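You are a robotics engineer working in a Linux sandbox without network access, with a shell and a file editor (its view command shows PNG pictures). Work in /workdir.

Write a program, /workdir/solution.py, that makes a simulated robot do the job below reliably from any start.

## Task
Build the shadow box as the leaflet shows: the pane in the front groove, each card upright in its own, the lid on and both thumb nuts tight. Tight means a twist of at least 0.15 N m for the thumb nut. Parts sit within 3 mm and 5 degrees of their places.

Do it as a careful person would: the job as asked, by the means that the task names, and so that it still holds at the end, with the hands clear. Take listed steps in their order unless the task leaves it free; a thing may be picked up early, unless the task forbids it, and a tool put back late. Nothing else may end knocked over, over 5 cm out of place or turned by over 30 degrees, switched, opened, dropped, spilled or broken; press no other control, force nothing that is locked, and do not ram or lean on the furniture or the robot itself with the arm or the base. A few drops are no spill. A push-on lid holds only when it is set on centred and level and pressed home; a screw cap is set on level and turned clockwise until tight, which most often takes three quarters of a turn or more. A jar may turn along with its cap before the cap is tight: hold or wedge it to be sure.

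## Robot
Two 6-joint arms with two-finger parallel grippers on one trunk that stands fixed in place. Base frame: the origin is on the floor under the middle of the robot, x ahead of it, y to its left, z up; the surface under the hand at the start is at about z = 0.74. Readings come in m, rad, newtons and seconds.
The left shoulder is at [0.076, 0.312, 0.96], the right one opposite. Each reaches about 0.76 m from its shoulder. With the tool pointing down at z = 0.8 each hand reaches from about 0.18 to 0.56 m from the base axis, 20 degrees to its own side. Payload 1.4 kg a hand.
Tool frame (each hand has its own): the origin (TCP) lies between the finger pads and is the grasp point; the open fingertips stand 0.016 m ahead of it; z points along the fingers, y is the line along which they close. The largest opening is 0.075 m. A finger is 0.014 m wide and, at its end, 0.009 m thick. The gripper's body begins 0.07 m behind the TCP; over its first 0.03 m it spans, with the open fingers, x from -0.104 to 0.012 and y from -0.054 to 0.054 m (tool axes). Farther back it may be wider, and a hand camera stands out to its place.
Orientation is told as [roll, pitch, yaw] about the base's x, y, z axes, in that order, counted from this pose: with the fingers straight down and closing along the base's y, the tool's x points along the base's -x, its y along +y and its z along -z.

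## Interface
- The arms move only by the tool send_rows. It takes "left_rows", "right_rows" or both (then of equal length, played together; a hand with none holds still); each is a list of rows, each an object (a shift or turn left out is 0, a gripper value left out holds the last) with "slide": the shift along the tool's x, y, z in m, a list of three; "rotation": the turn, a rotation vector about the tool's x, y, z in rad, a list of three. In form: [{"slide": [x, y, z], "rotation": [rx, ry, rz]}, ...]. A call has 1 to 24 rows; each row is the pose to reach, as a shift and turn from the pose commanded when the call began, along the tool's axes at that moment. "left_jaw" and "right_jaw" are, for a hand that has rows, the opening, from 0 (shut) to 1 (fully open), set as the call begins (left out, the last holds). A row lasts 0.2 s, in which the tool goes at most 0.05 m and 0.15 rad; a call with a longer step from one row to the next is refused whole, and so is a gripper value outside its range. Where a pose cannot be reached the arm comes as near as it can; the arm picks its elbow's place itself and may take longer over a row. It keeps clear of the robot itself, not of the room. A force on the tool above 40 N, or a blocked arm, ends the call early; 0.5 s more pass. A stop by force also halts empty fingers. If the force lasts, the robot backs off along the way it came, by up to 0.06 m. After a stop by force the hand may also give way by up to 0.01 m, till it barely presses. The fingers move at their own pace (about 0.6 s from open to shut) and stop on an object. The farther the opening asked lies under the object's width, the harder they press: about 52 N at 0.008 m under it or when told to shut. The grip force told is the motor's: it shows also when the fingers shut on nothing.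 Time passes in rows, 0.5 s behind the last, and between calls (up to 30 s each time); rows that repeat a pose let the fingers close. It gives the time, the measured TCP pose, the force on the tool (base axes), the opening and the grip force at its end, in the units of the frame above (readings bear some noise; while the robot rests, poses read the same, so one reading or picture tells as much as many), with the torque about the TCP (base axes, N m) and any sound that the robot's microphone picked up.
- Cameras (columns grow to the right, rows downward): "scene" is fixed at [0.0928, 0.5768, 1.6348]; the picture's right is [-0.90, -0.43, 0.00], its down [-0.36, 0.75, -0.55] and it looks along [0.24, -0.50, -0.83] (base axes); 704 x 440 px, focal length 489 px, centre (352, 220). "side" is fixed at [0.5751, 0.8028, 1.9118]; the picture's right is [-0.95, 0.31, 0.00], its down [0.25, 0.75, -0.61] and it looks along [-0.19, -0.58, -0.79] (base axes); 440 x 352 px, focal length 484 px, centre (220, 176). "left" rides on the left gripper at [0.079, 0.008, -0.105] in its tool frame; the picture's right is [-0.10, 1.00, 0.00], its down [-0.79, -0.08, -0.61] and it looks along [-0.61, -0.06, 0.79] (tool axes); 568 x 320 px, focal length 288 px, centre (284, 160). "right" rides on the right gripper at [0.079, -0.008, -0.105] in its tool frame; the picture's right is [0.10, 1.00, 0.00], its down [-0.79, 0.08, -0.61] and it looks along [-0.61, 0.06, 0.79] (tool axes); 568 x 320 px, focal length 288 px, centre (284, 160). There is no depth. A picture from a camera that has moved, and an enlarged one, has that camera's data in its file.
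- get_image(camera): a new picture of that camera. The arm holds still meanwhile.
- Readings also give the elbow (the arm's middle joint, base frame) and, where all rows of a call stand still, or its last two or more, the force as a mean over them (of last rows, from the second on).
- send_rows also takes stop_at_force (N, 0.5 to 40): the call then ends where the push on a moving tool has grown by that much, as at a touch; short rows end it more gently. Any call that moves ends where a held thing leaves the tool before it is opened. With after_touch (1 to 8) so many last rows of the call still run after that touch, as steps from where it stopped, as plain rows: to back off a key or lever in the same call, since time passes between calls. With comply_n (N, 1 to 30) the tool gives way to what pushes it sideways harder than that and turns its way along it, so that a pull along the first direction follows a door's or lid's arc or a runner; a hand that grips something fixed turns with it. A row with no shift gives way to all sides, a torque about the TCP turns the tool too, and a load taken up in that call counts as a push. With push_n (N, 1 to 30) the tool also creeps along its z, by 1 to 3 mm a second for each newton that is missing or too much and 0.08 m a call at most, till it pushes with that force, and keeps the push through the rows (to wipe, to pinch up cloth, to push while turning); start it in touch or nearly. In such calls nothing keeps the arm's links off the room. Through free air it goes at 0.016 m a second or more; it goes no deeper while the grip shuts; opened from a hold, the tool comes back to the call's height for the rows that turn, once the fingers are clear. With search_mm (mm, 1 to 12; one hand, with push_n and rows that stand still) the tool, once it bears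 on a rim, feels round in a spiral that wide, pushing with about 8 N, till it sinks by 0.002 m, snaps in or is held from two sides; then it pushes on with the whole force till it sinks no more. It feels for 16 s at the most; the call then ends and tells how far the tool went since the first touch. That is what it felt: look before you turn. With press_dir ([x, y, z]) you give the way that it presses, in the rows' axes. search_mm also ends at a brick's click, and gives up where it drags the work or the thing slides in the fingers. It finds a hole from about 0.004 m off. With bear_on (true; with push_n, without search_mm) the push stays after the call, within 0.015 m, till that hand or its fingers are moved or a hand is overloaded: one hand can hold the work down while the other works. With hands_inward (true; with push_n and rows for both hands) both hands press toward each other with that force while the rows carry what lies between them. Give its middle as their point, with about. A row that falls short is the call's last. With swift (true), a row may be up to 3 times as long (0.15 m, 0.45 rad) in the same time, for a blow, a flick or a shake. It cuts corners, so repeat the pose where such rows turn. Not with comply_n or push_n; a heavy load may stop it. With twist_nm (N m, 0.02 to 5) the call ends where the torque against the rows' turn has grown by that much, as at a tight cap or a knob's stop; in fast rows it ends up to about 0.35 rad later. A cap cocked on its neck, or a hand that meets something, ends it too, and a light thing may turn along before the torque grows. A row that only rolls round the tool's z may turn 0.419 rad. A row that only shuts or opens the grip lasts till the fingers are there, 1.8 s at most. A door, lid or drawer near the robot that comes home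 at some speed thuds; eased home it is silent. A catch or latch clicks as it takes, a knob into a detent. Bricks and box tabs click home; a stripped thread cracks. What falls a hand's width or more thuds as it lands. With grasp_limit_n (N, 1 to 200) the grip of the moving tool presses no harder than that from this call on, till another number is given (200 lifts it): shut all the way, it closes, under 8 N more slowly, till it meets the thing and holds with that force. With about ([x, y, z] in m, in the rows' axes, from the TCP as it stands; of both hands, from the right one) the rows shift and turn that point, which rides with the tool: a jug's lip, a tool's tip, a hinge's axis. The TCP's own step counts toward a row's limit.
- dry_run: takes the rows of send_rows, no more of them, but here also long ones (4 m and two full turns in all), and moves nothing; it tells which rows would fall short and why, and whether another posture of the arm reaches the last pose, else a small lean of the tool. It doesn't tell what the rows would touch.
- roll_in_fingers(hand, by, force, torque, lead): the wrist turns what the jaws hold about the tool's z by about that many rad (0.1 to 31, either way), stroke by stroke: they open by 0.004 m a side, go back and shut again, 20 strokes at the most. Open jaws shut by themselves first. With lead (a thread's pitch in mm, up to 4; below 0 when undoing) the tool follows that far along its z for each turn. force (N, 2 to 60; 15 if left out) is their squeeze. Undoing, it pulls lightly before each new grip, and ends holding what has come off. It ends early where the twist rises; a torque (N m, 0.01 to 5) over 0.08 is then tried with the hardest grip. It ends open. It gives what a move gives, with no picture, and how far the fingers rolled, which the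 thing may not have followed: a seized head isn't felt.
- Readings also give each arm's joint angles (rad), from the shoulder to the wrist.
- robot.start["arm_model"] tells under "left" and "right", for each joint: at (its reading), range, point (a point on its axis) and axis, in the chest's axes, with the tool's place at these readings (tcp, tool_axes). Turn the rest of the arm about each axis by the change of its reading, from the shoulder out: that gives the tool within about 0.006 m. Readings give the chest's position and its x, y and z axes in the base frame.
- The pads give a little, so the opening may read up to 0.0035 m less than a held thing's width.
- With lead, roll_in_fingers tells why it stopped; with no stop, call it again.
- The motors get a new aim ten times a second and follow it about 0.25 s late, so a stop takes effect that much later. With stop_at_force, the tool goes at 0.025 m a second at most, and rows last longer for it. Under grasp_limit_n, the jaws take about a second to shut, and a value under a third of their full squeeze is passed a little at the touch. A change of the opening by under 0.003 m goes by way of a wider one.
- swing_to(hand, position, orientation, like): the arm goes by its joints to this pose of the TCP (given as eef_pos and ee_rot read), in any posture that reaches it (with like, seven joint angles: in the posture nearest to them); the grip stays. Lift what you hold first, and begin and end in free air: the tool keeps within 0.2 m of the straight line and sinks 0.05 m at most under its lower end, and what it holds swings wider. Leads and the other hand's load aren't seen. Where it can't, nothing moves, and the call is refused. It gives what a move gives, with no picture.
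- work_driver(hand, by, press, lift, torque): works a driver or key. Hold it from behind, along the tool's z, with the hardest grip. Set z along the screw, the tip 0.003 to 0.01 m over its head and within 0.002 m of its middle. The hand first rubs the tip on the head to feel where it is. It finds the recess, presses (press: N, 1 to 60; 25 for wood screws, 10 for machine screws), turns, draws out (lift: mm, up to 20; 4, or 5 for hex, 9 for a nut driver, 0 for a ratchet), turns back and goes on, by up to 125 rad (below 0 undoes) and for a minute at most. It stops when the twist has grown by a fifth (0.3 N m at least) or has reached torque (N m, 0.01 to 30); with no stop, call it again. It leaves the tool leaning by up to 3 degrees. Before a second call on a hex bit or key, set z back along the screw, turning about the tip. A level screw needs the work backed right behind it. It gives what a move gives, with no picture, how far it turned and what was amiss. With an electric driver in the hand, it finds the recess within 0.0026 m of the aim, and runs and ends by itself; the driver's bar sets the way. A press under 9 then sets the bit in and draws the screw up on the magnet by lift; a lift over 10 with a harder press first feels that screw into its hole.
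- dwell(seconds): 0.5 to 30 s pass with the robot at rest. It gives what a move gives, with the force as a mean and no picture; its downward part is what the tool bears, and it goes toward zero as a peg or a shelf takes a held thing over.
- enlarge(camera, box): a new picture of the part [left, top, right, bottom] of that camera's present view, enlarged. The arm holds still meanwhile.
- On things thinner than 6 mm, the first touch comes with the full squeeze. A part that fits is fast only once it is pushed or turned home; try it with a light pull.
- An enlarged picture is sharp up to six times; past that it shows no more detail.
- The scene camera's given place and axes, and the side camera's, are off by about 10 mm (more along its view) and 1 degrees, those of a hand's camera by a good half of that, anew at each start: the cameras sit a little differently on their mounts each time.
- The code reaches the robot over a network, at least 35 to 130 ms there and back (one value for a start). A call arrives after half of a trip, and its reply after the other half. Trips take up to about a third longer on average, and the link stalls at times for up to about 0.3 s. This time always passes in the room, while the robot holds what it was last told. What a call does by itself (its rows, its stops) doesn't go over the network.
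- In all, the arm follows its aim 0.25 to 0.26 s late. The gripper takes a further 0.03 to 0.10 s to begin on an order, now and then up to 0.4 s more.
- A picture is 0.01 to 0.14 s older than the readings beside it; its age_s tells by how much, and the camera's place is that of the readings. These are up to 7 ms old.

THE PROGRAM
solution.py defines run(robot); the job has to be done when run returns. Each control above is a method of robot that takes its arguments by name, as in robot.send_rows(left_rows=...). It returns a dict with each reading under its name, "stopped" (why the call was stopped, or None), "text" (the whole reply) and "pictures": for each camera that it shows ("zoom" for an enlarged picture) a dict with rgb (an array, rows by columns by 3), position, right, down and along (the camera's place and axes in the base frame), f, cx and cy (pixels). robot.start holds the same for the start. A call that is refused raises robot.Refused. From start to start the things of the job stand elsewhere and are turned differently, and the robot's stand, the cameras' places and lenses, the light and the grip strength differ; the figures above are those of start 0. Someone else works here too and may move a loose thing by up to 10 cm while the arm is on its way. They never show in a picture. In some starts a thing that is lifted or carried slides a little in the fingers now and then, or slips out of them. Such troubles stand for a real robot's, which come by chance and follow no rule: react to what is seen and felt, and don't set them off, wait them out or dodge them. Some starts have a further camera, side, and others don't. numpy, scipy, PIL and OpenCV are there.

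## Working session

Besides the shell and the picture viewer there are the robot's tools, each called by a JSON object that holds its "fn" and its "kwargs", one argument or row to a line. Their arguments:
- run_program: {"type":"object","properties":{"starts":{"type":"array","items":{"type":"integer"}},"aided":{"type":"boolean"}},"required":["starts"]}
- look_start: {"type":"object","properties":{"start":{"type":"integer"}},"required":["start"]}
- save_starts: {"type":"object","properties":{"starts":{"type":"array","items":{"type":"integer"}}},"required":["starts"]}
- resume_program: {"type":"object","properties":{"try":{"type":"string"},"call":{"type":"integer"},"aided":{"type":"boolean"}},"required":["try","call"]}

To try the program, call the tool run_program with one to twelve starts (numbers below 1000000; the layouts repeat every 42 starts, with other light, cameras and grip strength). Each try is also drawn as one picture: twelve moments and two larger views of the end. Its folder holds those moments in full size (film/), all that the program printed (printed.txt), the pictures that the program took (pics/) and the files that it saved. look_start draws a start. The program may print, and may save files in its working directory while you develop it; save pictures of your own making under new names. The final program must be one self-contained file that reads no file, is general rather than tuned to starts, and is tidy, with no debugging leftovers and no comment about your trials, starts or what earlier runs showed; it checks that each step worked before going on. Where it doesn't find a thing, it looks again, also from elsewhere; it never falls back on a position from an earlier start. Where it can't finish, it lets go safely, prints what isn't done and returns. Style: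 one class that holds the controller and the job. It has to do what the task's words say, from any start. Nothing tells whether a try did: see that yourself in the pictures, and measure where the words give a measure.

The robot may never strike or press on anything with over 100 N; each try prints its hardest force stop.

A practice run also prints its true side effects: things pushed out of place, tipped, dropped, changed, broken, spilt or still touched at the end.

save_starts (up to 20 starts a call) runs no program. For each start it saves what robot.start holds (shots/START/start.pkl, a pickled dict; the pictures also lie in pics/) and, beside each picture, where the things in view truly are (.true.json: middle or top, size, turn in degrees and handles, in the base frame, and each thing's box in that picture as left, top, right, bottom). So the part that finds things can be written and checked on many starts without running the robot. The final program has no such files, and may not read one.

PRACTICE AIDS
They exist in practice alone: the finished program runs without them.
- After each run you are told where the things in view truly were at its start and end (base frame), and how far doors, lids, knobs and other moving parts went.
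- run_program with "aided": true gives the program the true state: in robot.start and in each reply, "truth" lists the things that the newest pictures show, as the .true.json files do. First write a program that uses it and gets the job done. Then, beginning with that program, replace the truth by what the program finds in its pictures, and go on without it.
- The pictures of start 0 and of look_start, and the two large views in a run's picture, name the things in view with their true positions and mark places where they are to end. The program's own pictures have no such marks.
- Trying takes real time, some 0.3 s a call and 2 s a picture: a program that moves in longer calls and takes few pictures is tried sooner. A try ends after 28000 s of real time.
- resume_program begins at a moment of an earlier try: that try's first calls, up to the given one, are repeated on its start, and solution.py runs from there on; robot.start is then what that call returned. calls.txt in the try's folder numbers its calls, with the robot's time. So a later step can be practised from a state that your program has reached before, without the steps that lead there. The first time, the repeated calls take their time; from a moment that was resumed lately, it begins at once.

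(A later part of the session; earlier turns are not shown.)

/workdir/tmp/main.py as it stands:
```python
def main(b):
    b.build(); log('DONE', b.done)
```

{"fn": "run_program", "kwargs": {
  "starts": [84,86,88,90,94,96,97,98,99,101],
  "aided": true
}}

```text
start 84: the program ran to its end; ended at 831 s after 406 calls; force stops 0; side effects: none; picture: runs/024_start84/film.png
truly, at the start (base frame, m): box frame middle [0.474, 0.015, 0.808], turned 128.0 degrees; front pane middle [0.363, -0.227, 0.796], turned -91.0 degrees; snow card middle [0.453, 0.22, 0.796], turned -87.0 degrees; fir card middle [0.411, -0.227, 0.796], turned -91.0 degrees; village card middle [0.405, 0.217, 0.796], turned -87.0 degrees; hill card middle [0.459, -0.228, 0.796], turned -91.0 degrees; mountain card middle [0.501, 0.222, 0.796], turned -87.0 degrees; sky card middle [0.507, -0.229, 0.796], turned -91.0 degrees; backing card middle [0.549, 0.225, 0.796], turned -87.0 degrees; frame lid middle [0.288, 0.184, 0.753], turned -95.0 degrees; thumb nut middle [0.337, -0.088, 0.747], turned 95.0 degrees; thumb nut middle [0.305, -0.281, 0.747], turned -4.0 degrees; card holder middle [0.477, 0.221, 0.754], turned -87.0 degrees; card holder middle [0.435, -0.228, 0.754], turned -91.0 degrees; shadow box leaflet middle [0.703, 0.027, 0.873], turned -85.0 degrees
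truly, at the end (base frame, m): box frame middle [0.457, 0.088, 0.821], turned 49.0 degrees; front pane middle [0.488, 0.062, 0.807], turned -131.0 degrees; snow card middle [0.478, 0.068, 0.811], turned -131.0 degrees; fir card middle [0.47, 0.076, 0.815], turned -131.0 degrees; village card middle [0.461, 0.083, 0.819], turned -131.0 degrees; hill card middle [0.453, 0.091, 0.823], turned -131.0 degrees; mountain card middle [0.445, 0.098, 0.827], turned -131.0 degrees; sky card middle [0.436, 0.106, 0.83], turned -131.0 degrees; backing card middle [0.428, 0.113, 0.834], turned -131.0 degrees; frame lid middle [0.474, 0.074, 0.881], turned -131.0 degrees; thumb nut middle [0.338, -0.092, 0.747], turned 79.0 degrees; thumb nut middle [0.305, -0.281, 0.747], turned -4.0 degrees; card holder middle [0.432, -0.228, 0.754], turned -91.0 degrees
Stopped: the box was not found again. Not done: first nut, second nut.

start 86: the program ran to its end; ended at 765 s after 390 calls; force stops 0; side effects: none; picture: runs/024_start86/film.png
truly, at the start (base frame, m): box frame middle [0.364, -0.155, 0.808], turned 22.0 degrees; front pane middle [0.457, -0.336, 0.796], turned -81.0 degrees; snow card middle [0.504, 0.058, 0.796], turned -79.0 degrees; fir card middle [0.505, -0.328, 0.796], turned -81.0 degrees; village card middle [0.457, 0.049, 0.796], turned -79.0 degrees; hill card middle [0.552, -0.321, 0.796], turned -81.0 degrees; mountain card middle [0.552, 0.067, 0.796], turned -79.0 degrees; sky card middle [0.6, -0.313, 0.796], turned -81.0 degrees; backing card middle [0.599, 0.076, 0.796], turned -79.0 degrees; frame lid middle [0.34, 0.058, 0.753], turned -100.0 degrees; thumb nut middle [0.336, -0.347, 0.747], turned 162.0 degrees;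 thumb nut middle [0.358, -0.438, 0.747], turned 98.0 degrees; ribbon reel middle [0.385, 0.405, 0.749], turned -80.0 degrees; red mailer right inner wall middle [0.393, 0.535, 0.741], turned to -0.0 degrees (shut 90.0, open 0.0); red mailer right wall top middle [0.393, 0.565, 0.741], turned to -0.0 degrees (shut 90.0, open 0.0); red mailer right front ear middle [0.315, 0.605, 0.741], turned to -0.0 degrees (shut 90.0, open 0.0)
truly, at the end (base frame, m): box frame middle [0.384, -0.171, 0.808], turned 89.0 degrees; front pane middle [0.426, -0.172, 0.808], turned 89.0 degrees; snow card middle [0.414, -0.171, 0.808], turned -91.0 degrees; fir card middle [0.403, -0.17, 0.808], turned 89.0 degrees; village card middle [0.39, -0.17, 0.808], turned -91.0 degrees; hill card middle [0.379, -0.17, 0.808], turned 89.0 degrees; mountain card middle [0.366, -0.171, 0.808], turned -91.0 degrees; sky card middle [0.354, -0.17, 0.808], turned 89.0 degrees; backing card middle [0.342, -0.17, 0.808], turned -91.0 degrees; frame lid middle [0.34, 0.059, 0.753], turned -100.0 degrees; thumb nut middle [0.336, -0.347, 0.747], turned 162.0 degrees; thumb nut middle [0.358, -0.438, 0.747], turned 98.0 degrees; ribbon reel middle [0.385, 0.405, 0.749], turned -80.0 degrees
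truly, parts that move: red mailer right inner wall turns from 90 (shut) to 0 (open) degrees: -0 at the start, -0 to -0 on the way, -0 at the end; red mailer right wall top turns from 90 (shut) to 0 (open) degrees: -0 at the start, -0 to -0 on the way, -0 at the end; red mailer right front ear turns from 90 (shut) to 0 (open) degrees: -0 at the start, -0 to -0 on the way, -0 at the end
Stopped: the box was not found again. Not done: lid, first nut, second nut.

start 88: the program ran to its end; ended at 794 s after 433 calls; force stops 0; side effects: none; picture: runs/024_start88/film.png
truly, at the start (base frame, m): box frame middle [0.442, -0.026, 0.808], turned 91.0 degrees; front pane middle [0.47, -0.284, 0.796], turned -78.0 degrees; snow card middle [0.547, 0.203, 0.796], turned -97.0 degrees; fir card middle [0.517, -0.275, 0.796], turned -78.0 degrees; village card middle [0.5, 0.209, 0.796], turned -97.0 degrees; hill card middle [0.564, -0.265, 0.796], turned -78.0 degrees; mountain card middle [0.595, 0.197, 0.796], turned -97.0 degrees; sky card middle [0.611, -0.255, 0.796], turned -78.0 degrees; backing card middle [0.643, 0.191, 0.796], turned -97.0 degrees; frame lid middle [0.359, 0.229, 0.753], turned -97.0 degrees; thumb nut middle [0.283, -0.085, 0.747], turned 65.0 degrees; thumb nut middle [0.291, -0.163, 0.747], turned 71.0 degrees; card holder middle [0.54, -0.27, 0.754], turned -78.0 degrees; card holder middle [0.571, 0.2, 0.754], turned -97.0 degrees
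truly, at the end (base frame, m): box frame middle [0.442, -0.026, 0.808], turned 91.0 degrees; front pane middle [0.483, -0.026, 0.808], turned 91.0 degrees; snow card middle [0.472, -0.026, 0.808], turned -89.0 degrees; fir card middle [0.459, -0.025, 0.808], turned 91.0 degrees; village card middle [0.448, -0.026, 0.808], turned -89.0 degrees; hill card middle [0.435, -0.025, 0.808], turned 91.0 degrees; mountain card middle [0.424, -0.026, 0.808], turned -89.0 degrees; sky card middle [0.412, -0.025, 0.808], turned 91.0 degrees; backing card middle [0.399, -0.027, 0.808], turned -89.0 degrees; frame lid middle [0.441, -0.026, 0.872], turned -89.0 degrees; thumb nut middle [0.283, -0.085, 0.747], turned 65.0 degrees; thumb nut middle [0.29, -0.159, 0.747], turned 62.0 degrees; card holder middle [0.509, -0.262, 0.754], turned -64.0 degrees; card holder middle [0.534, 0.21, 0.754], turned -73.0 degrees
Stopped: the box was not found again. Not done: first nut, second nut.

start 90: the program ran to its end; ended at 716 s after 335 calls; force stops 0; side effects: none; picture: runs/024_start90/film.png
truly, at the start (base frame, m): box frame middle [0.373, -0.029, 0.808], turned -172.0 degrees; front pane middle [0.402, -0.25, 0.796], turned -82.0 degrees; snow card middle [0.521, 0.164, 0.796], turned -55.0 degrees; fir card middle [0.449, -0.243, 0.796], turned -82.0 degrees; village card middle [0.482, 0.136, 0.796], turned -55.0 degrees; hill card middle [0.497, -0.237, 0.796], turned -82.0 degrees; mountain card middle [0.561, 0.191, 0.796], turned -55.0 degrees; sky card middle [0.544, -0.23, 0.796], turned -82.0 degrees; backing card middle [0.6, 0.219, 0.796], turned -55.0 degrees; frame lid middle [0.318, 0.153, 0.753], turned -93.0 degrees; thumb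 nut middle [0.284, -0.171, 0.747], turned 110.0 degrees; thumb nut middle [0.338, -0.199, 0.747], turned 77.0 degrees; ribbon reel middle [0.335, 0.505, 0.749], turned -80.0 degrees; red mailer right inner wall middle [0.343, 0.635, 0.741], turned to -0.0 degrees (shut 90.0, open 0.0); red mailer right wall top middle [0.343, 0.665, 0.741], turned to -0.0 degrees (shut 90.0, open 0.0); red mailer right front ear middle [0.265, 0.704, 0.741], turned to -0.0 degrees (shut 90.0, open 0.0)
truly, at the end (base frame, m): box frame middle [0.372, -0.051, 0.808], turned 151.0 degrees; front pane middle [0.451, -0.242, 0.769], turned -81.0 degrees; snow card middle [0.386, -0.024, 0.808], turned -29.0 degrees; fir card middle [0.382, -0.035, 0.808], turned 151.0 degrees; village card middle [0.375, -0.045, 0.808], turned -29.0 degrees; hill card middle [0.37, -0.057, 0.808], turned 150.0 degrees; mountain card middle [0.363, -0.066, 0.808], turned -29.0 degrees; sky card middle [0.357, -0.076, 0.808], turned -29.0 degrees; backing card middle [0.352, -0.087, 0.808], turned -29.0 degrees; frame lid middle [0.318, 0.153, 0.753], turned -93.0 degrees; thumb nut middle [0.284, -0.171, 0.747], turned 110.0 degrees; thumb nut middle [0.338, -0.199, 0.747], turned 77.0 degrees; card holder middle [0.473, -0.24, 0.754], turned -82.0 degrees; card holder middle [0.541, 0.177, 0.754], turned -55.0 degrees; ribbon reel middle [0.335, 0.505, 0.749], turned -80.0 degrees
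truly, parts that move: red mailer right inner wall turns from 90 (shut) to 0 (open) degrees: -0 at the start, -0 to -0 on the way, -0 at the end; red mailer right wall top turns from 90 (shut) to 0 (open) degrees: -0 at the start, -0 to -0 on the way, -0 at the end; red mailer right front ear turns from 90 (shut) to 0 (open) degrees: -0 at the start, -0 to -0 on the way, -0 at the end
Stopped: the box was not found again. Not done: pane, lid, first nut, second nut.

start 94: the program ran to its end; ended at 798 s after 390 calls; force stops 0; side effects: none; picture: runs/024_start94/film.png
truly, at the start (base frame, m): box frame middle [0.434, -0.131, 0.808], turned -179.0 degrees; front pane middle [0.429, -0.376, 0.796], turned -84.0 degrees; snow card middle [0.511, 0.093, 0.796], turned -73.0 degrees; fir card middle [0.477, -0.371, 0.796], turned -84.0 degrees; village card middle [0.465, 0.078, 0.796], turned -73.0 degrees; hill card middle [0.525, -0.366, 0.796], turned -84.0 degrees; mountain card middle [0.557, 0.107, 0.796], turned -73.0 degrees; sky card middle [0.572, -0.36, 0.796], turned -84.0 degrees; backing card middle [0.603, 0.122, 0.796], turned -73.0 degrees; frame lid middle [0.332, 0.157, 0.753], turned -90.0 degrees; thumb nut middle [0.459, -0.249, 0.747], turned 112.0 degrees; thumb nut middle [0.278, -0.353, 0.747], turned 101.0 degrees; ribbon reel middle [0.385, 0.455, 0.749], turned -80.0 degrees; red mailer right inner wall middle [0.393, 0.585, 0.741], turned to -0.0 degrees (shut 90.0, open 0.0); red mailer right wall top middle [0.393, 0.615, 0.741], turned to -0.0 degrees (shut 90.0, open 0.0); red mailer right front ear middle [0.315, 0.655, 0.741], turned to -0.0 degrees (shut 90.0, open 0.0)
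truly, at the end (base frame, m): box frame middle [0.365, -0.063, 0.808], turned 107.0 degrees; front pane middle [0.405, -0.051, 0.808], turned 107.0 degrees; snow card middle [0.393, -0.055, 0.808], turned -73.0 degrees; fir card middle [0.381, -0.058, 0.808], turned 107.0 degrees; village card middle [0.37, -0.061, 0.808], turned -73.0 degrees; hill card middle [0.359, -0.064, 0.808], turned 107.0 degrees; mountain card middle [0.347, -0.069, 0.808], turned -73.0 degrees; sky card middle [0.336, -0.072, 0.808], turned 107.0 degrees; backing card middle [0.325, -0.076, 0.808], turned -73.0 degrees; frame lid middle [0.365, -0.064, 0.872], turned -73.0 degrees; thumb nut middle [0.463, -0.246, 0.747], turned 115.0 degrees; thumb nut middle [0.278, -0.353, 0.747], turned 101.0 degrees; card holder middle [0.5, -0.368, 0.754], turned -83.0 degrees; ribbon reel middle [0.385, 0.455, 0.749], turned -80.0 degrees; card holder middle [0.534, 0.101, 0.754], turned -73.0 degrees
truly, parts that move: red mailer right inner wall turns from 90 (shut) to 0 (open) degrees: -0 at the start, -0 to -0 on the way, -0 at the end; red mailer right wall top turns from 90 (shut) to 0 (open) degrees: -0 at the start, -0 to -0 on the way, -0 at the end; red mailer right front ear turns from 90 (shut) to 0 (open) degrees: -0 at the start, -0 to -0 on the way, -0 at the end
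Stopped: the box was not found again. Not done: first nut, second nut.

start 96: the program ran to its end; ended at 637 s after 332 calls; force stops 0; side effects: none; picture: runs/024_start96/film.png
truly, at the start (base frame, m): box frame middle [0.318, -0.064, 0.808], turned -8.0 degrees; front pane middle [0.317, -0.261, 0.796], turned -92.0 degrees; snow card middle [0.406, 0.118, 0.796], turned -115.0 degrees; fir card middle [0.365, -0.262, 0.796], turned -92.0 degrees; village card middle [0.362, 0.138, 0.796], turned -115.0 degrees; hill card middle [0.413, -0.264, 0.796], turned -92.0 degrees; mountain card middle [0.449, 0.098, 0.796], turned -115.0 degrees; sky card middle [0.461, -0.265, 0.796], turned -92.0 degrees; backing card middle [0.493, 0.078, 0.796], turned -115.0 degrees; frame lid middle [0.239, 0.22, 0.753], turned -91.0 degrees; thumb nut middle [0.183, -0.187, 0.747], turned 84.0 degrees; thumb nut middle [0.255, -0.252, 0.747], turned 119.0 degrees; card holder middle [0.428, 0.108, 0.754], turned -115.0 degrees; card holder middle [0.389, -0.263, 0.754], turned -92.0 degrees; shadow box leaflet middle [0.701, -0.132, 0.873], turned -96.0 degrees
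truly, at the end (base frame, m): box frame middle [0.318, -0.064, 0.808], turned -8.0 degrees; front pane middle [0.312, -0.106, 0.808], turned -8.0 degrees; snow card middle [0.314, -0.094, 0.808], turned 172.0 degrees; fir card middle [0.316, -0.082, 0.808], turned -8.0 degrees; village card middle [0.318, -0.07, 0.808], turned 172.0 degrees; hill card middle [0.319, -0.058, 0.808], turned -8.0 degrees; mountain card middle [0.321, -0.046, 0.808], turned 172.0 degrees; sky card middle [0.322, -0.034, 0.808], turned -8.0 degrees; backing card middle [0.325, -0.022, 0.808], turned -8.0 degrees; frame lid middle [0.241, 0.219, 0.753], turned -91.0 degrees; thumb nut middle [0.183, -0.187, 0.747], turned 84.0 degrees; thumb nut middle [0.255, -0.252, 0.747], turned 119.0 degrees; card holder middle [0.425, 0.109, 0.754], turned -116.0 degrees; ribbon reel middle [0.285, 0.555, 0.749], turned -80.0 degrees; card holder middle [0.388, -0.264, 0.754], turned -93.0 degrees
truly, parts that move: red mailer right inner wall turns from 90 (shut) to 0 (open) degrees: -0 at the start, -0 to -0 on the way, -0 at the end
Stopped: the box was not found again. Not done: lid, first nut, second nut.

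start 97: the program ran to its end; ended at 759 s after 373 calls; force stops 1, the hardest at 43 N; side effects: none; picture: runs/024_start97/film.png
truly, at the start (base frame, m): box frame middle [0.381, -0.111, 0.808], turned -9.0 degrees; front pane middle [0.359, -0.337, 0.796], turned -101.0 degrees; snow card middle [0.418, 0.146, 0.796], turned -78.0 degrees; fir card middle [0.406, -0.346, 0.796], turned -101.0 degrees; village card middle [0.371, 0.136, 0.796], turned -78.0 degrees; hill card middle [0.453, -0.355, 0.796], turned -101.0 degrees; mountain card middle [0.465, 0.157, 0.796], turned -78.0 degrees; sky card middle [0.5, -0.364, 0.796], turned -101.0 degrees; backing card middle [0.512, 0.167, 0.796], turned -78.0 degrees; frame lid middle [0.232, 0.092, 0.753], turned -96.0 degrees; thumb nut middle [0.25, -0.146, 0.747], turned 98.0 degrees; thumb nut middle [0.225, -0.343, 0.747], turned -148.0 degrees; ribbon reel middle [0.285, 0.455, 0.749], turned -80.0 degrees; red mailer right inner wall middle [0.293, 0.585, 0.741], turned to -0.0 degrees (shut 90.0, open 0.0); red mailer right wall top middle [0.293, 0.615, 0.741], turned to -0.0 degrees (shut 90.0, open 0.0); red mailer right outer wall middle [0.293, 0.646, 0.741], turned to -0.0 degrees (shut 90.0, open 0.0)
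truly, at the end (base frame, m): box frame middle [0.346, -0.073, 0.808], turned -29.0 degrees; front pane middle [0.326, -0.11, 0.808], turned -29.0 degrees; snow card middle [0.331, -0.099, 0.808], turned 151.0 degrees; fir card middle [0.337, -0.088, 0.808], turned -29.0 degrees; village card middle [0.342, -0.077, 0.808], turned 151.0 degrees; hill card middle [0.349, -0.068, 0.808], turned -29.0 degrees; mountain card middle [0.356, -0.057, 0.808], turned -29.0 degrees; sky card middle [0.361, -0.047, 0.808], turned 151.0 degrees; backing card middle [0.366, -0.036, 0.808], turned -29.0 degrees; frame lid middle [0.225, 0.094, 0.753], turned -95.0 degrees; thumb nut middle [0.25, -0.146, 0.747], turned 98.0 degrees; thumb nut middle [0.225, -0.343, 0.747], turned -148.0 degrees; card holder middle [0.443, 0.152, 0.754], turned -78.0 degrees; ribbon reel middle [0.285, 0.455, 0.749], turned -80.0 degrees; card holder middle [0.43, -0.35, 0.754], turned -100.0 degrees
truly, parts that move: red mailer right inner wall turns from 90 (shut) to 0 (open) degrees: -0 at the start, -0 to -0 on the way, -0 at the end; red mailer right wall top turns from 90 (shut) to 0 (open) degrees: -0 at the start, -0 to -0 on the way, -0 at the end; red mailer right outer wall turns from 90 (shut) to 0 (open) degrees: -0 at the start, -0 to -0 on the way, -0 at the end
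Stopped: the box was not found again. Not done: lid, first nut, second nut.

start 98: the program ran to its end; ended at 1112 s after 569 calls; force stops 0; side effects: none; picture: runs/024_start98/film.png
truly, at the start (base frame, m): box frame middle [0.307, -0.121, 0.808], turned -174.0 degrees; front pane middle [0.326, -0.322, 0.796], turned -75.0 degrees; snow card middle [0.401, 0.145, 0.796], turned -64.0 degrees; fir card middle [0.372, -0.309, 0.796], turned -75.0 degrees; village card middle [0.358, 0.125, 0.796], turned -64.0 degrees; hill card middle [0.418, -0.297, 0.796], turned -75.0 degrees; mountain card middle [0.444, 0.166, 0.796], turned -64.0 degrees; sky card middle [0.465, -0.285, 0.796], turned -75.0 degrees; backing card middle [0.488, 0.187, 0.796], turned -64.0 degrees; frame lid middle [0.239, 0.156, 0.753], turned -88.0 degrees; thumb nut middle [0.188, -0.315, 0.747], turned -5.0 degrees; thumb nut middle [0.24, -0.353, 0.747], turned 78.0 degrees; ribbon reel middle [0.285, 0.455, 0.749], turned -80.0 degrees; red mailer right inner wall middle [0.293, 0.585, 0.741], turned to -0.0 degrees (shut 90.0, open 0.0); red mailer right wall top middle [0.293, 0.615, 0.741], turned to -0.0 degrees (shut 90.0, open 0.0); card holder middle [0.395, -0.303, 0.754], turned -75.0 degrees
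truly, at the end (base frame, m): box frame middle [0.342, -0.086, 0.808], turned 148.0 degrees; front pane middle [0.365, -0.051, 0.808], turned -33.0 degrees; snow card middle [0.359, -0.061, 0.808], turned -33.0 degrees; fir card middle [0.351, -0.071, 0.808], turned -32.0 degrees; village card middle [0.346, -0.082, 0.808], turned -32.0 degrees; hill card middle [0.338, -0.091, 0.808], turned 148.0 degrees; mountain card middle [0.332, -0.102, 0.808], turned -32.0 degrees; sky card middle [0.326, -0.112, 0.808], turned 147.0 degrees; backing card middle [0.319, -0.121, 0.808], turned -33.0 degrees; frame lid middle [0.342, -0.086, 0.872], turned -33.0 degrees; thumb nut middle [0.189, -0.315, 0.747], turned -6.0 degrees; thumb nut middle [0.409, -0.129, 0.874], turned -59.0 degrees; card holder middle [0.395, -0.303, 0.754], turned -75.0 degrees; card holder middle [0.423, 0.156, 0.754], turned -64.0 degrees; ribbon reel middle [0.285, 0.455, 0.749], turned -80.0 degrees; shadow box leaflet middle [0.696, -0.176, 0.873], turned -95.0 degrees
truly, parts that move: red mailer right inner wall turns from 90 (shut) to 0 (open) degrees: -0 at the start, -0 to -0 on the way, -0 at the end; red mailer right wall top turns from 90 (shut) to 0 (open) degrees: -0 at the start, -0 to -0 on the way, -0 at the end
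Stopped: the second nut does not go into its place. Not done: second nut.

start 99: the program ran to its end; ended at 352 s after 195 calls; force stops 0; side effects: none; picture: runs/024_start99/film.png
truly, at the start (base frame, m): box frame middle [0.441, -0.037, 0.808], turned -5.0 degrees; front pane middle [0.484, -0.225, 0.796], turned -118.0 degrees; snow card middle [0.49, 0.177, 0.796], turned -83.0 degrees; fir card middle [0.526, -0.247, 0.796], turned -118.0 degrees; village card middle [0.442, 0.171, 0.796], turned -83.0 degrees; hill card middle [0.569, -0.269, 0.796], turned -118.0 degrees; mountain card middle [0.537, 0.183, 0.796], turned -83.0 degrees; sky card middle [0.611, -0.292, 0.796], turned -118.0 degrees; backing card middle [0.585, 0.189, 0.796], turned -83.0 degrees; frame lid middle [0.338, 0.205, 0.753], turned -93.0 degrees; thumb nut middle [0.292, -0.17, 0.747], turned 74.0 degrees; thumb nut middle [0.37, -0.314, 0.747], turned -38.0 degrees; ribbon reel middle [0.385, 0.505, 0.749], turned -80.0 degrees; red mailer right inner wall middle [0.393, 0.635, 0.741], turned to -0.0 degrees (shut 90.0, open 0.0); red mailer right wall top middle [0.393, 0.665, 0.741], turned to -0.0 degrees (shut 90.0, open 0.0); red mailer right front ear middle [0.315, 0.705, 0.741], turned to -0.0 degrees (shut 90.0, open 0.0)
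truly, at the end (base frame, m): box frame middle [0.419, -0.006, 0.808], turned -92.0 degrees; front pane middle [0.484, -0.225, 0.796], turned -117.0 degrees; snow card middle [0.491, 0.177, 0.796], turned -83.0 degrees; fir card middle [0.526, -0.247, 0.796], turned -117.0 degrees; village card middle [0.467, 0.175, 0.809], turned -83.0 degrees; hill card middle [0.425, -0.006, 0.808], turned -92.0 degrees; mountain card middle [0.437, -0.007, 0.808], turned -92.0 degrees; sky card middle [0.449, -0.007, 0.808], turned -92.0 degrees; backing card middle [0.461, -0.007, 0.808], turned -92.0 degrees; frame lid middle [0.338, 0.205, 0.753], turned -93.0 degrees; thumb nut middle [0.292, -0.17, 0.747], turned 74.0 degrees; thumb nut middle [0.37, -0.314, 0.747], turned -38.0 degrees
truly, parts that move: red mailer right inner wall turns from 90 (shut) to 0 (open) degrees: -0 at the start, -0 to -0 on the way, -0 at the end; red mailer right wall top turns from 90 (shut) to 0 (open) degrees: -0 at the start, -0 to -0 on the way, -0 at the end; red mailer right front ear turns from 90 (shut) to 0 (open) degrees: -0 at the start, -0 to -0 on the way, -0 at the end
Stopped: the village has fallen. Not done: village, fir, snow, pane, lid, first nut, second nut.

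start 101: the program ran to its end; ended at 572 s after 309 calls; force stops 0; side effects: none; picture: runs/024_start101/film.png
truly, at the start (base frame, m): box frame middle [0.315, -0.08, 0.808], turned -15.0 degrees; front pane middle [0.397, -0.25, 0.796], turned -97.0 degrees; snow card middle [0.458, 0.183, 0.796], turned -112.0 degrees; fir card middle [0.444, -0.256, 0.796], turned -97.0 degrees; village card middle [0.413, 0.201, 0.796], turned -112.0 degrees; hill card middle [0.492, -0.262, 0.796], turned -97.0 degrees; mountain card middle [0.502, 0.165, 0.796], turned -112.0 degrees; sky card middle [0.54, -0.268, 0.796], turned -97.0 degrees; backing card middle [0.547, 0.147, 0.796], turned -112.0 degrees; frame lid middle [0.259, 0.195, 0.753], turned -66.0 degrees; thumb nut middle [0.26, -0.188, 0.747], turned -169.0 degrees; thumb nut middle [0.23, -0.326, 0.747], turned 127.0 degrees; ribbon reel middle [0.285, 0.505, 0.749], turned -80.0 degrees; red mailer right inner wall middle [0.293, 0.635, 0.741], turned to -0.0 degrees (shut 90.0, open 0.0); card holder middle [0.468, -0.259, 0.754], turned -97.0 degrees; red mailer right wall top middle [0.293, 0.665, 0.741], turned to -0.0 degrees (shut 90.0, open 0.0)
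truly, at the end (base frame, m): box frame middle [0.333, -0.082, 0.808], turned -32.0 degrees; front pane middle [0.311, -0.118, 0.808], turned -32.0 degrees; snow card middle [0.318, -0.108, 0.808], turned 149.0 degrees; fir card middle [0.323, -0.097, 0.808], turned -32.0 degrees; village card middle [0.33, -0.087, 0.808], turned 148.0 degrees; hill card middle [0.335, -0.077, 0.808], turned -32.0 degrees; mountain card middle [0.343, -0.067, 0.808], turned -32.0 degrees; sky card middle [0.349, -0.057, 0.808], turned 148.0 degrees; backing card middle [0.355, -0.046, 0.808], turned 148.0 degrees; frame lid middle [0.259, 0.195, 0.753], turned -66.0 degrees; thumb nut middle [0.26, -0.188, 0.747], turned -169.0 degrees; thumb nut middle [0.23, -0.326, 0.747], turned 127.0 degrees; card holder middle [0.468, -0.259, 0.754], turned -97.0 degrees; card holder middle [0.48, 0.174, 0.754], turned -111.0 degrees
truly, parts that move: red mailer right inner wall turns from 90 (shut) to 0 (open) degrees: -0 at the start, -0 to -0 on the way, -0 at the end; red mailer right wall top turns from 90 (shut) to 0 (open) degrees: -0 at the start, -0 to -0 on the way, -0 at the end
Stopped: the pane does not sit in its groove. Not done: pane, lid, first nut, second nut.
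```

```bash
cd /workdir && ls && ls runs | tail -20 && wc -l src/*.py tmp/debug.py && cat tmp/key.sh mk.sh
```

```text
mk.sh
pics
runs
shots
solution.py
src
start0
tmp
023_start46
023_start47
023_start48
023_start49
023_start51
023_start52
023_start54
023_start55
023_start56
023_start57
024_start101
024_start84
024_start86
024_start88
024_start90
024_start94
024_start96
024_start97
024_start98
024_start99
  100 src/a_head.py
   45 src/b_arm.py
  101 src/c_shapes.py
  111 src/d_parts.py
   38 src/d_zgrips.py
  209 src/e_vision.py
   77 src/f_space.py
  218 src/g_motion.py
  254 src/h_sight.py
  116 src/i_plan.py
  398 src/j_job.py
  128 tmp/debug.py
 1795 total
#!/bin/bash
# key.sh run start : key lines
grep -v "  find \|    slide \|    travel \|ALIGN True\|grasped True\|SEEK .* True" /workdir/runs/$1_start$2/log.txt | cut -c1-${3:-170}
#!/bin/bash
# mk.sh [main-file]: development build
cat src/*.py tmp/debug.py ${1:-tmp/main.py} > solution.py && python -c "import solution"
```

```bash
cd /workdir && cat src/j_job.py
```

```text
    # ------------------------------------------------------------ taking and placing

    def approach(self, hand, name, grip):
        tool = self.pose(name) @ grip
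        self.make_way(hand, [self.raised(hand, tool, 0.13), tool])
        return self.travel(hand, self.raised(hand, tool, HOVER), KINDS[name].opening)

    def grasp(self, hand, name, grip):
        """Looks at the thing from just above it, and grips it. False if the hand does not hold it then."""
        kind, stand, expected = KINDS[name], self.things[name].on or name, self.pose(name)
        if not self.approach(hand, name, grip):
            return False
        if not self.locate(stand, [self.look(hand)]):
            self.hunt(stand)
            if not (close(expected, self.pose(name)) and self.approach(hand, name, grip)):
                return False
        if not close(expected, self.pose(name)):
            return False
        goal = self.pose(name) @ grip
        self.settle(hand, shift(z=0.024) @ goal, 4 * MM)
        if self.slide(hand, goal, stop_at_force=12) and self.settle(hand, goal, 2 * MM):
            self.set_jaws(hand, 0)
            if kind.widths[0] < self.opening(hand) < kind.widths[1]:
                off = step_between(self.tool(hand), goal) * [1, 0, 1, 0, 1, 0]
                self.put(name, self.tool(hand) @ step_pose(off) @ inverse(grip), hand)
                self.taken_from[hand] = self.pose(name)
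                return True
            self.set_jaws(hand, kind.opening)
        self.rise(hand, HOVER)
        return False

    def release(self, hand, name, pose, on=None):
        """Lets go of the thing, which then lies at this pose, and lifts the hand off."""
        self.put(name, pose, on)
        self.set_jaws(hand, 16 * MM if name in SHEETS else KINDS[name].opening)
        self.rise(hand, 0.06)

    def shove(self, name, plan):
        """Slides the box or a holder over the table to where the plan wants it."""
        hand, grip, target = plan
        self.make_way(hand, [self.pose(name) @ grip, target @ grip])
        if not self.grasp(hand, name, grip):
            return
        lift = shift(z=12 * MM * (name == 'box'))
        self.slide(hand, lift @ self.tool(hand), 0.006)
        self.slide(hand, lift @ target @ grip, 0.008)
        self.settle(hand, lift @ target @ grip, 3 * MM)
        self.slide(hand, inverse(lift) @ self.tool(hand), 0.006)
        self.release(hand, name, level(self.pose(name)))
        if not self.locate(name, [self.look(hand)]):
            self.hunt(name)

    def arrange(self):
        """Brings the far sheets and the box within easy reach."""
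        for _ in range(4):
            plans = 0
            for name in (*HOLDERS, 'box'):
                plan = self.plan_box() if name == 'box' else self.plan_holder(name)
                if plan:
                    self.shove(name, plan)
                    plans += 1
            if not plans:
                return

    def best_seat(self, hand, name, seats):
        """The one of the seats that the hand reaches best as it holds the thing; at a nut it has to stand upright too."""
        grips = [inverse(self.things[name].offset)]
        if name in NUTS:
            grips.append(turn(z=yaw_of(grips[0] @ DOWN)) @ ON_NUT)
        rooms = [self.reach(hand, self.pose('box') @ seats @ move @ grip)[1] for move in KINDS[name].moves for grip in grips]
        return seats[np.min(rooms, axis=0).argmax()]

    def watch(self, hand, name, seat, anew=False):
        """Sends the other hand to where its camera shows the box and the thing (anew: not where it is)."""
        other, tool, self.watched = OTHER[hand], self.tool(hand), None
        marks = [apply(self.pose(part), sparse(self.things[part].shape.points, 16)) for part in (name, 'box')]
        lowest = joints_for(hand, self.over(name, seat, 0) if self.family(hand) else tool)[0]
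        options = self.viewpoints(other, np.mean(marks, axis=(0, 1)), self.keep_out(hand, lowest[None]), 0.025)
        eyes = (options.tools @ self.mount[other])[:, :3, 3]
        seen = (in_sight(eyes, marks[0], blocks_of(self.arm(hand)))
                + in_sight(eyes, marks[1], blocks_of(arm_parts(hand, lowest, 0.02)) + self.room[1:2]))
        face_on = np.minimum(abs(options.sight @ tool[:3, 1]), 0.6)
        way = joint_way(options.joints, self.joints(other))
        merits = 1.5 * seen + face_on - 2 * abs(options.distance - 0.33) - 0.3 * (way + options.odd) - anew * (way < 0.1)
        while np.isfinite(merits).any():
            best = merits.argmax()
            if self.route(other, options.joints[best], WIDEST)[1] and self.travel(other, options.tools[best], WIDEST):
                break
            merits[joint_way(options.joints, options.joints[best]) < 0.12] = -np.inf
        self.play(other, [self.aim[other]])

    def watched_box(self, view):
        """The box as the watching hand sees it, or as it saw it before more of it got hidden; None if it does not."""
        found, before = self.refind('box', [view]), self.watched
        if before and before.count > 1.4 * found.count and found.share > 0.2 and gap(before.pose, found.pose)[0] < 8 * MM:
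            return before
        return found if trusted(found) else None

    def observe(self, hand, name):
        """Measures the box for this hand. Gives the views that show it, this hand's first, set to agree on it."""
        far, near = self.look(OTHER[hand], self.corners('box', name)), self.look(hand)
        before, self.watched = self.watched, self.watched_box(far)
        guess, sigma = self.watched.pose if self.watched else self.pose('box'), BETWEEN_HANDS
        if before and self.watched:
            guess, sigma = self.pose('box') @ inverse(before.pose) @ guess, BETWEEN_HANDS / 3
        near.box = self.find('box', [near], [guess], sigma)
        if not trusted(near.box):
            if not self.watched:
                return []
            near.box = fit([], [], guess, sigma)
        self.put('box', near.box.pose)
        if not self.watched:
            return [near]
        far.pose = near.box.pose @ inverse(self.watched.pose) @ far.pose
        far.box = SimpleNamespace(pose=near.box.pose, firm=self.watched.firm)
        return [near, far]

    def gauge(self, hand, views):
        """The tool pose that the held thing seems to have in the views, however it has slid in the fingers."""
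        held = self.find(hand, views, [self.tool(hand)], IN_FINGERS)
        if held.share < 0.4:
            x, z, angle = grid((-0.018, -0.006, 0.006, 0.018), (-0.005, 0.005, 0.015), np.arange(-24, 25, 8) * DEG).T
            held = best_of([held, self.find(hand, views, self.tool(hand) @ shift(x, 0, z) @ turn(y=angle), IN_FINGERS, 6)])
        return held

    def align(self, hand, name):
        """Measures the box, and how the hand holds the thing. False if either is not seen."""
        views = self.observe(hand, name)
        held = views and self.gauge(hand, views)
        if not held or not trusted(held):
            return False
        box, tool = self.pose('box'), held.pose
        if len(views) == 2:
            near, far = views
            box, tool = reconcile((near.box, fit([near], self.parts(hand), tool, IN_FINGERS, (3, 2))),
                                  (far.box, fit([far], self.parts(hand), tool, ANY_WAY, (4, 3, 2))))
        self.put('box', box)
        self.put(name, tool @ self.things[name].offset, hand)
        return True

    def misfit(self, name, seat):
        """How far the thing's lower corners are off its seat: sideways at most, and above it at least and at most."""
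        shape = self.things[name].shape
        corners = grid(*zip(shape.low[:2], shape.high[:2]), (0,)) * (name not in NUTS)
        off = apply(inverse(self.pose('box') @ seat) @ self.pose(name), corners) - corners
        return SimpleNamespace(aside=np.hypot(off[:, 0], off[:, 1]).max(), low=off[:, 2].min(), high=off[:, 2].max())

    def inspect(self, hand, name, seat, heights):
        """Measures how a thing that was let go sits in the box, given the heights (mm) at which it may be."""
        views = self.observe(hand, name)
        if views:
            fits = [self.find(name, views, [self.pose('box') @ seat @ shift(z=height * MM)], ON_SEAT) for height in heights]
            found = max(fits, key=lambda one: one.share + 0.06 * (one is fits[0]))
            if trusted(found):
                self.put(name, found.pose, 'box')
                return self.misfit(name, seat)
        return None

    def seated(self, hand, name, seat, heights):
        """Whether the thing is seen to sit on its seat; the other hand looks from elsewhere before it says no."""
        for anew in (False, True):
            if anew:
                self.watch(hand, name, seat, anew)
            off = self.inspect(hand, name, seat, heights)
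            self.put(name, self.pose('box') @ seat, 'box')
            if off and off.aside < 3 * MM and off.high < 2.5 * MM:
                return True
        return False

    def over(self, name, seat, height):
        """The tool pose that holds the thing so many mm above its seat."""
        return self.pose('box') @ seat @ shift(z=height * MM) @ inverse(self.things[name].offset)

    def fetch(self, name):
        """Picks the thing up. Gives the hand and the seats that are open to it."""
        failures = []
        for _ in range(6):
            self.arrange()
            hand, grip, seats = self.choose(name, failures)
            if self.grasp(hand, name, grip):
                self.rise(hand, 0.13)
                return hand, seats
            failures.append((hand, grip))
        raise Stuck(f'the {name} could not be picked up')

    def centre(self, hand, name, seat, height, leeway):
        """Brings the held thing to that height (mm) straight above its seat. False if that cannot be seen to be so."""
        for attempt in range(7):
            box = self.pose('box')
            if not self.align(hand, name) or not close(box, self.pose('box')):
                return False
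            off = self.misfit(name, seat)
            if off.aside < (leeway + 0.15 * attempt) * MM and off.high < (height + 4) * MM:
                return True
            self.slide(hand, self.over(name, seat, height), 0.006, stop_at_force=12)
            self.settle(hand, self.over(name, seat, height), MM)
        return False

    def lower(self, hand, name, seat, height):
        return self.slide(hand, self.over(name, seat, height), 0.005, stop_at_force=12)

    def set_down(self, name, lowering):
        """Fetches the thing and tries to lower it into place, backing off and looking anew after each miss."""
        hand, seats = self.fetch(name)
        clear = KINDS[name].moves[-1][2, 3]
        for attempt in range(6):
            seat = self.best_seat(hand, name, seats)
            hover = self.raised(hand, self.over(name, seat, clear / MM), 0.012)
            self.make_way(hand, [hover])
            if not self.travel(hand, hover, step=0.025):
                continue
            self.watch(hand, name, seat, attempt % 2 == 1)
            if lowering(hand, name, seat):
                return hand, seat
            self.rise(hand, max(clear - self.misfit(name, seat).low, 0.005), step=0.008)
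            if not self.locate('box', [self.look(OTHER[hand])]):
                self.hunt('box')
        raise Stuck(f'the {name} does not go into its place')

    # ------------------------------------------------------------ the steps of the leaflet

    def lower_sheet(self, hand, name, seat):
        if not self.centre(hand, name, seat, 105, 2.0):
            return False
        for height in (88, 55):
            if not (self.lower(hand, name, seat, height) and self.align(hand, name)):
                return False
            off = self.misfit(name, seat)
            if off.aside > 4.5 * MM or off.low > (height + 8) * MM:
                return False
        return self.lower(hand, name, seat, SHEET_DROP)

    def insert(self, name):
        """Slides a sheet down its groove; if it is not seen to be home then, presses it till it is felt to be."""
        def tips_above(tool):
            return apply(inverse(self.pose(name)) @ tool, FINGERS[1].solids[0])[:, 2].min() - SHEET_HIGH * MM

        hand, seat = self.set_down(name, self.lower_sheet)
        grip = inverse(self.things[name].offset)
        self.release(hand, name, self.pose('box') @ seat, 'box')
        if self.seated(hand, name, seat, (0, 6, 12, 18)):
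            return
        for _ in range(2):
            tool = self.pose(name) @ grip
            self.set_jaws(hand, 0)
            self.slide(hand, shift(z=-tips_above(tool) - 3 * MM) @ tool, 0.005, stop_at_force=10)
            height = tips_above(self.tool(hand))
            self.release(hand, name, self.pose(name), 'box')
            if height < 2.5 * MM:
                return
        raise Stuck(f'the {name} does not sit in its groove')

    def lower_lid(self, hand, name, seat):
        if not self.centre(hand, name, seat, 21, 1.2):
            return False
        self.lower(hand, name, seat, 0)
        held = self.gauge(hand, [self.look(hand)])
        if trusted(held):
            self.put(name, held.pose @ self.things[name].offset, hand)
        return trusted(held) and self.misfit(name, seat).high < 11 * MM

    def put_lid_on(self, name):
        hand, seat = self.set_down(name, self.lower_lid)
        self.lower(hand, name, seat, -1)
        self.release(hand, name, self.pose('box') @ seat, 'box')
        if not self.seated(hand, name, seat, (0, 6)):
            raise Stuck('the lid does not lie on the box')

    def lower_nut(self, hand, name, seat):
        """Sets the nut on the stud, feeling for its tip if need be."""
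        if not self.centre(hand, name, seat, 13, 1.2):
            return False
        self.lower(hand, name, seat, THREAD_START - 3)
        for feel in (False, True):
            if feel:
                self.feel_down(hand)
            if not self.align(hand, name):
                return False
            off = self.misfit(name, seat)
            if off.aside < 2 * MM and off.low < (THREAD_START + 1.5) * MM:
                return True
        return False

    def stroke_range(self, hand, seat):
        """The angles about the stud, from the seat's, between which the hand can turn the nut clockwise."""
        angles = np.arange(-60, 61) * 0.05
        joints, room = self.reach(hand, self.round_stud(seat, angles))
        free = self.space(hand, NUT_JAWS, self.family('box'))(joints)
        blocked = np.flatnonzero((room < min(0.1, room[60])) | (free < min(0.02, free[60])))
        low, high = blocked[blocked < 60].max(initial=0) + 1, blocked[blocked > 60].min(initial=120) - 1
        middle = np.clip(60, min(low + 25, (low + high) // 2), max(high - 25, (low + high) // 2))
        return angles[min(high, middle + 25)], angles[max(low, middle - 25)]

    def round_stud(self, seat, angles):
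        return self.pose('box') @ seat @ turn(z=angles) @ ON_NUT

    def angle_on(self, hand, seat):
        return yaw_of(inverse(self.pose('box') @ seat) @ self.tool(hand) @ DOWN)

    def roll(self, hand, seat, end, **options):
        """Turns the hand about the stud to that angle. Gives the angle turned, and whether it was stopped."""
        start = self.angle_on(hand, seat)
        path = joints_for(hand, self.round_stud(seat, np.linspace(start, end, 60)))[0]
        stopped = not self.play(hand, self.paced(hand, path, 0.025), **options)
        return start - self.angle_on(hand, seat), stopped

    def regrip(self, hand, name, seat, angle):
        """Lets go of the nut on its stud, turns the hand back to that angle and grips the nut again."""
        self.set_jaws(hand, NUT_JAWS)
        self.roll(hand, seat, angle)
        self.locate('box', [self.look(hand)])
        self.settle(hand, self.round_stud(seat, angle), 2 * MM)
        self.set_jaws(hand, 0)
        if not KINDS[name].widths[0] < self.opening(hand) < KINDS[name].widths[1]:
            raise Slipped(hand, name)

    def tighten(self, hand, seat, start):
        """Turns the gripped nut slowly, bearing down so that the box stays put. True if the twist is reached."""
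        path = joints_for(hand, self.round_stud(seat, start - np.r_[np.zeros(6), np.arange(1, 19) * 0.03]))[0]
        self.play(hand, path - path[0] + self.aim[hand], push_n=15, twist_nm=0.42)
        return 'torque' in (self.now['stopped'] or '')

    def screw_on(self, name):
        """Sets a nut on its stud and turns it down stroke by stroke till it is tight."""
        hand, seat = self.set_down(name, self.lower_nut)
        seat = seat @ turn(z=self.angle_on(hand, seat))
        self.park(OTHER[hand], self.keep_out(hand, joints_for(hand, self.round_stud(seat, np.linspace(-1.5, 1.5, 5)))[0]))
        stud = self.pose('box') @ seat
        self.slide(hand, stud @ turn(z=-0.6) @ inverse(stud) @ self.tool(hand))
        start, end = self.stroke_range(hand, seat)
        total, stopped = 0.6, False
        while total < 9 * 2 * np.pi:
            height = max(THREAD_START * MM - total / (2 * np.pi) * PITCH, 0)
            self.put(name, self.pose('box') @ seat @ shift(z=height), 'box')
            self.regrip(hand, name, seat, start)
            if stopped and self.tighten(hand, seat, start):
                break
            turned, stopped = self.roll(hand, seat, end, twist_nm=0.2)
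            total += max(turned, 0.5)
        else:
            raise Stuck(f'the {name} does not get tight')
        self.release(hand, name, self.pose('box') @ seat, 'box')
        self.watch(hand, name, seat)
        if not self.seated(hand, name, seat, (0, 5)):
            raise Stuck(f'the {name} is stuck above the lid')

    def recover(self, hand, name):
        """Finds a thing that has slipped out of the hand: a sheet back in its slot, anything else on the table."""
        self.release(hand, name, level(self.pose(name)))
        if name not in SHEETS:
            return self.hunt(name)
        holder = next(holder for holder, sheets in HOLDERS.items() if name in sheets)
        self.put(name, self.pose(holder) @ IN_SLOTS[HOLDERS[holder].index(name)], holder)
        options = self.viewpoints(hand, apply(self.pose(name), [0, 0, 0.06]))
        view = self.look_from(hand, options.tools[np.argmin(options.odd + 3 * options.distance)])
        if not (self.locate(holder, [view]) and trusted(self.find(name, [view], [self.pose(name)], ON_SEAT))):
            raise Stuck(f'the {name} has fallen')

    def carry_out(self, name):
        """Does one step of the leaflet, anew if something slips out of a hand."""
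        step = self.insert if name in SHEETS else self.screw_on if name in NUTS else self.put_lid_on
        for _ in range(4):
            try:
                return step(name)
            except Slipped as slip:
                self.recover(slip.hand, slip.name)
        raise Stuck(f'the {name} keeps slipping')

    def put_back(self, hand):
        """Sets down what the hand holds where it was taken from."""
        name = self.family(hand)[0]
        place = self.taken_from[hand] @ inverse(self.things[name].offset)
        hover = self.raised(hand, place, 0.035)
        self.rise(hand, 0.1)
        self.make_way(hand, [hover])
        if self.travel(hand, hover):
            self.settle(hand, hover)
            if not self.slide(hand, place, 0.005, stop_at_force=8):
                self.feel_down(hand)
        else:
            self.slide(hand, shift(z=place[2, 3] - self.tool(hand)[2, 3]) @ self.tool(hand), 0.005, stop_at_force=8)
        self.release(hand, name, self.pose(name))

    def build(self):
        troubles = (Stuck, self.robot.Refused)
        try:
            self.survey()
            for name in STEPS[len(self.done):]:
                self.carry_out(name)
                self.done.append(name)
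        except troubles as trouble:
            print(f'Stopped: {trouble}. Not done: {", ".join(STEPS[len(self.done):])}.')
        for hand in SIDE:
            with suppress(*troubles):
                if self.family(hand):
                    self.put_back(hand)
                self.park(hand)
```

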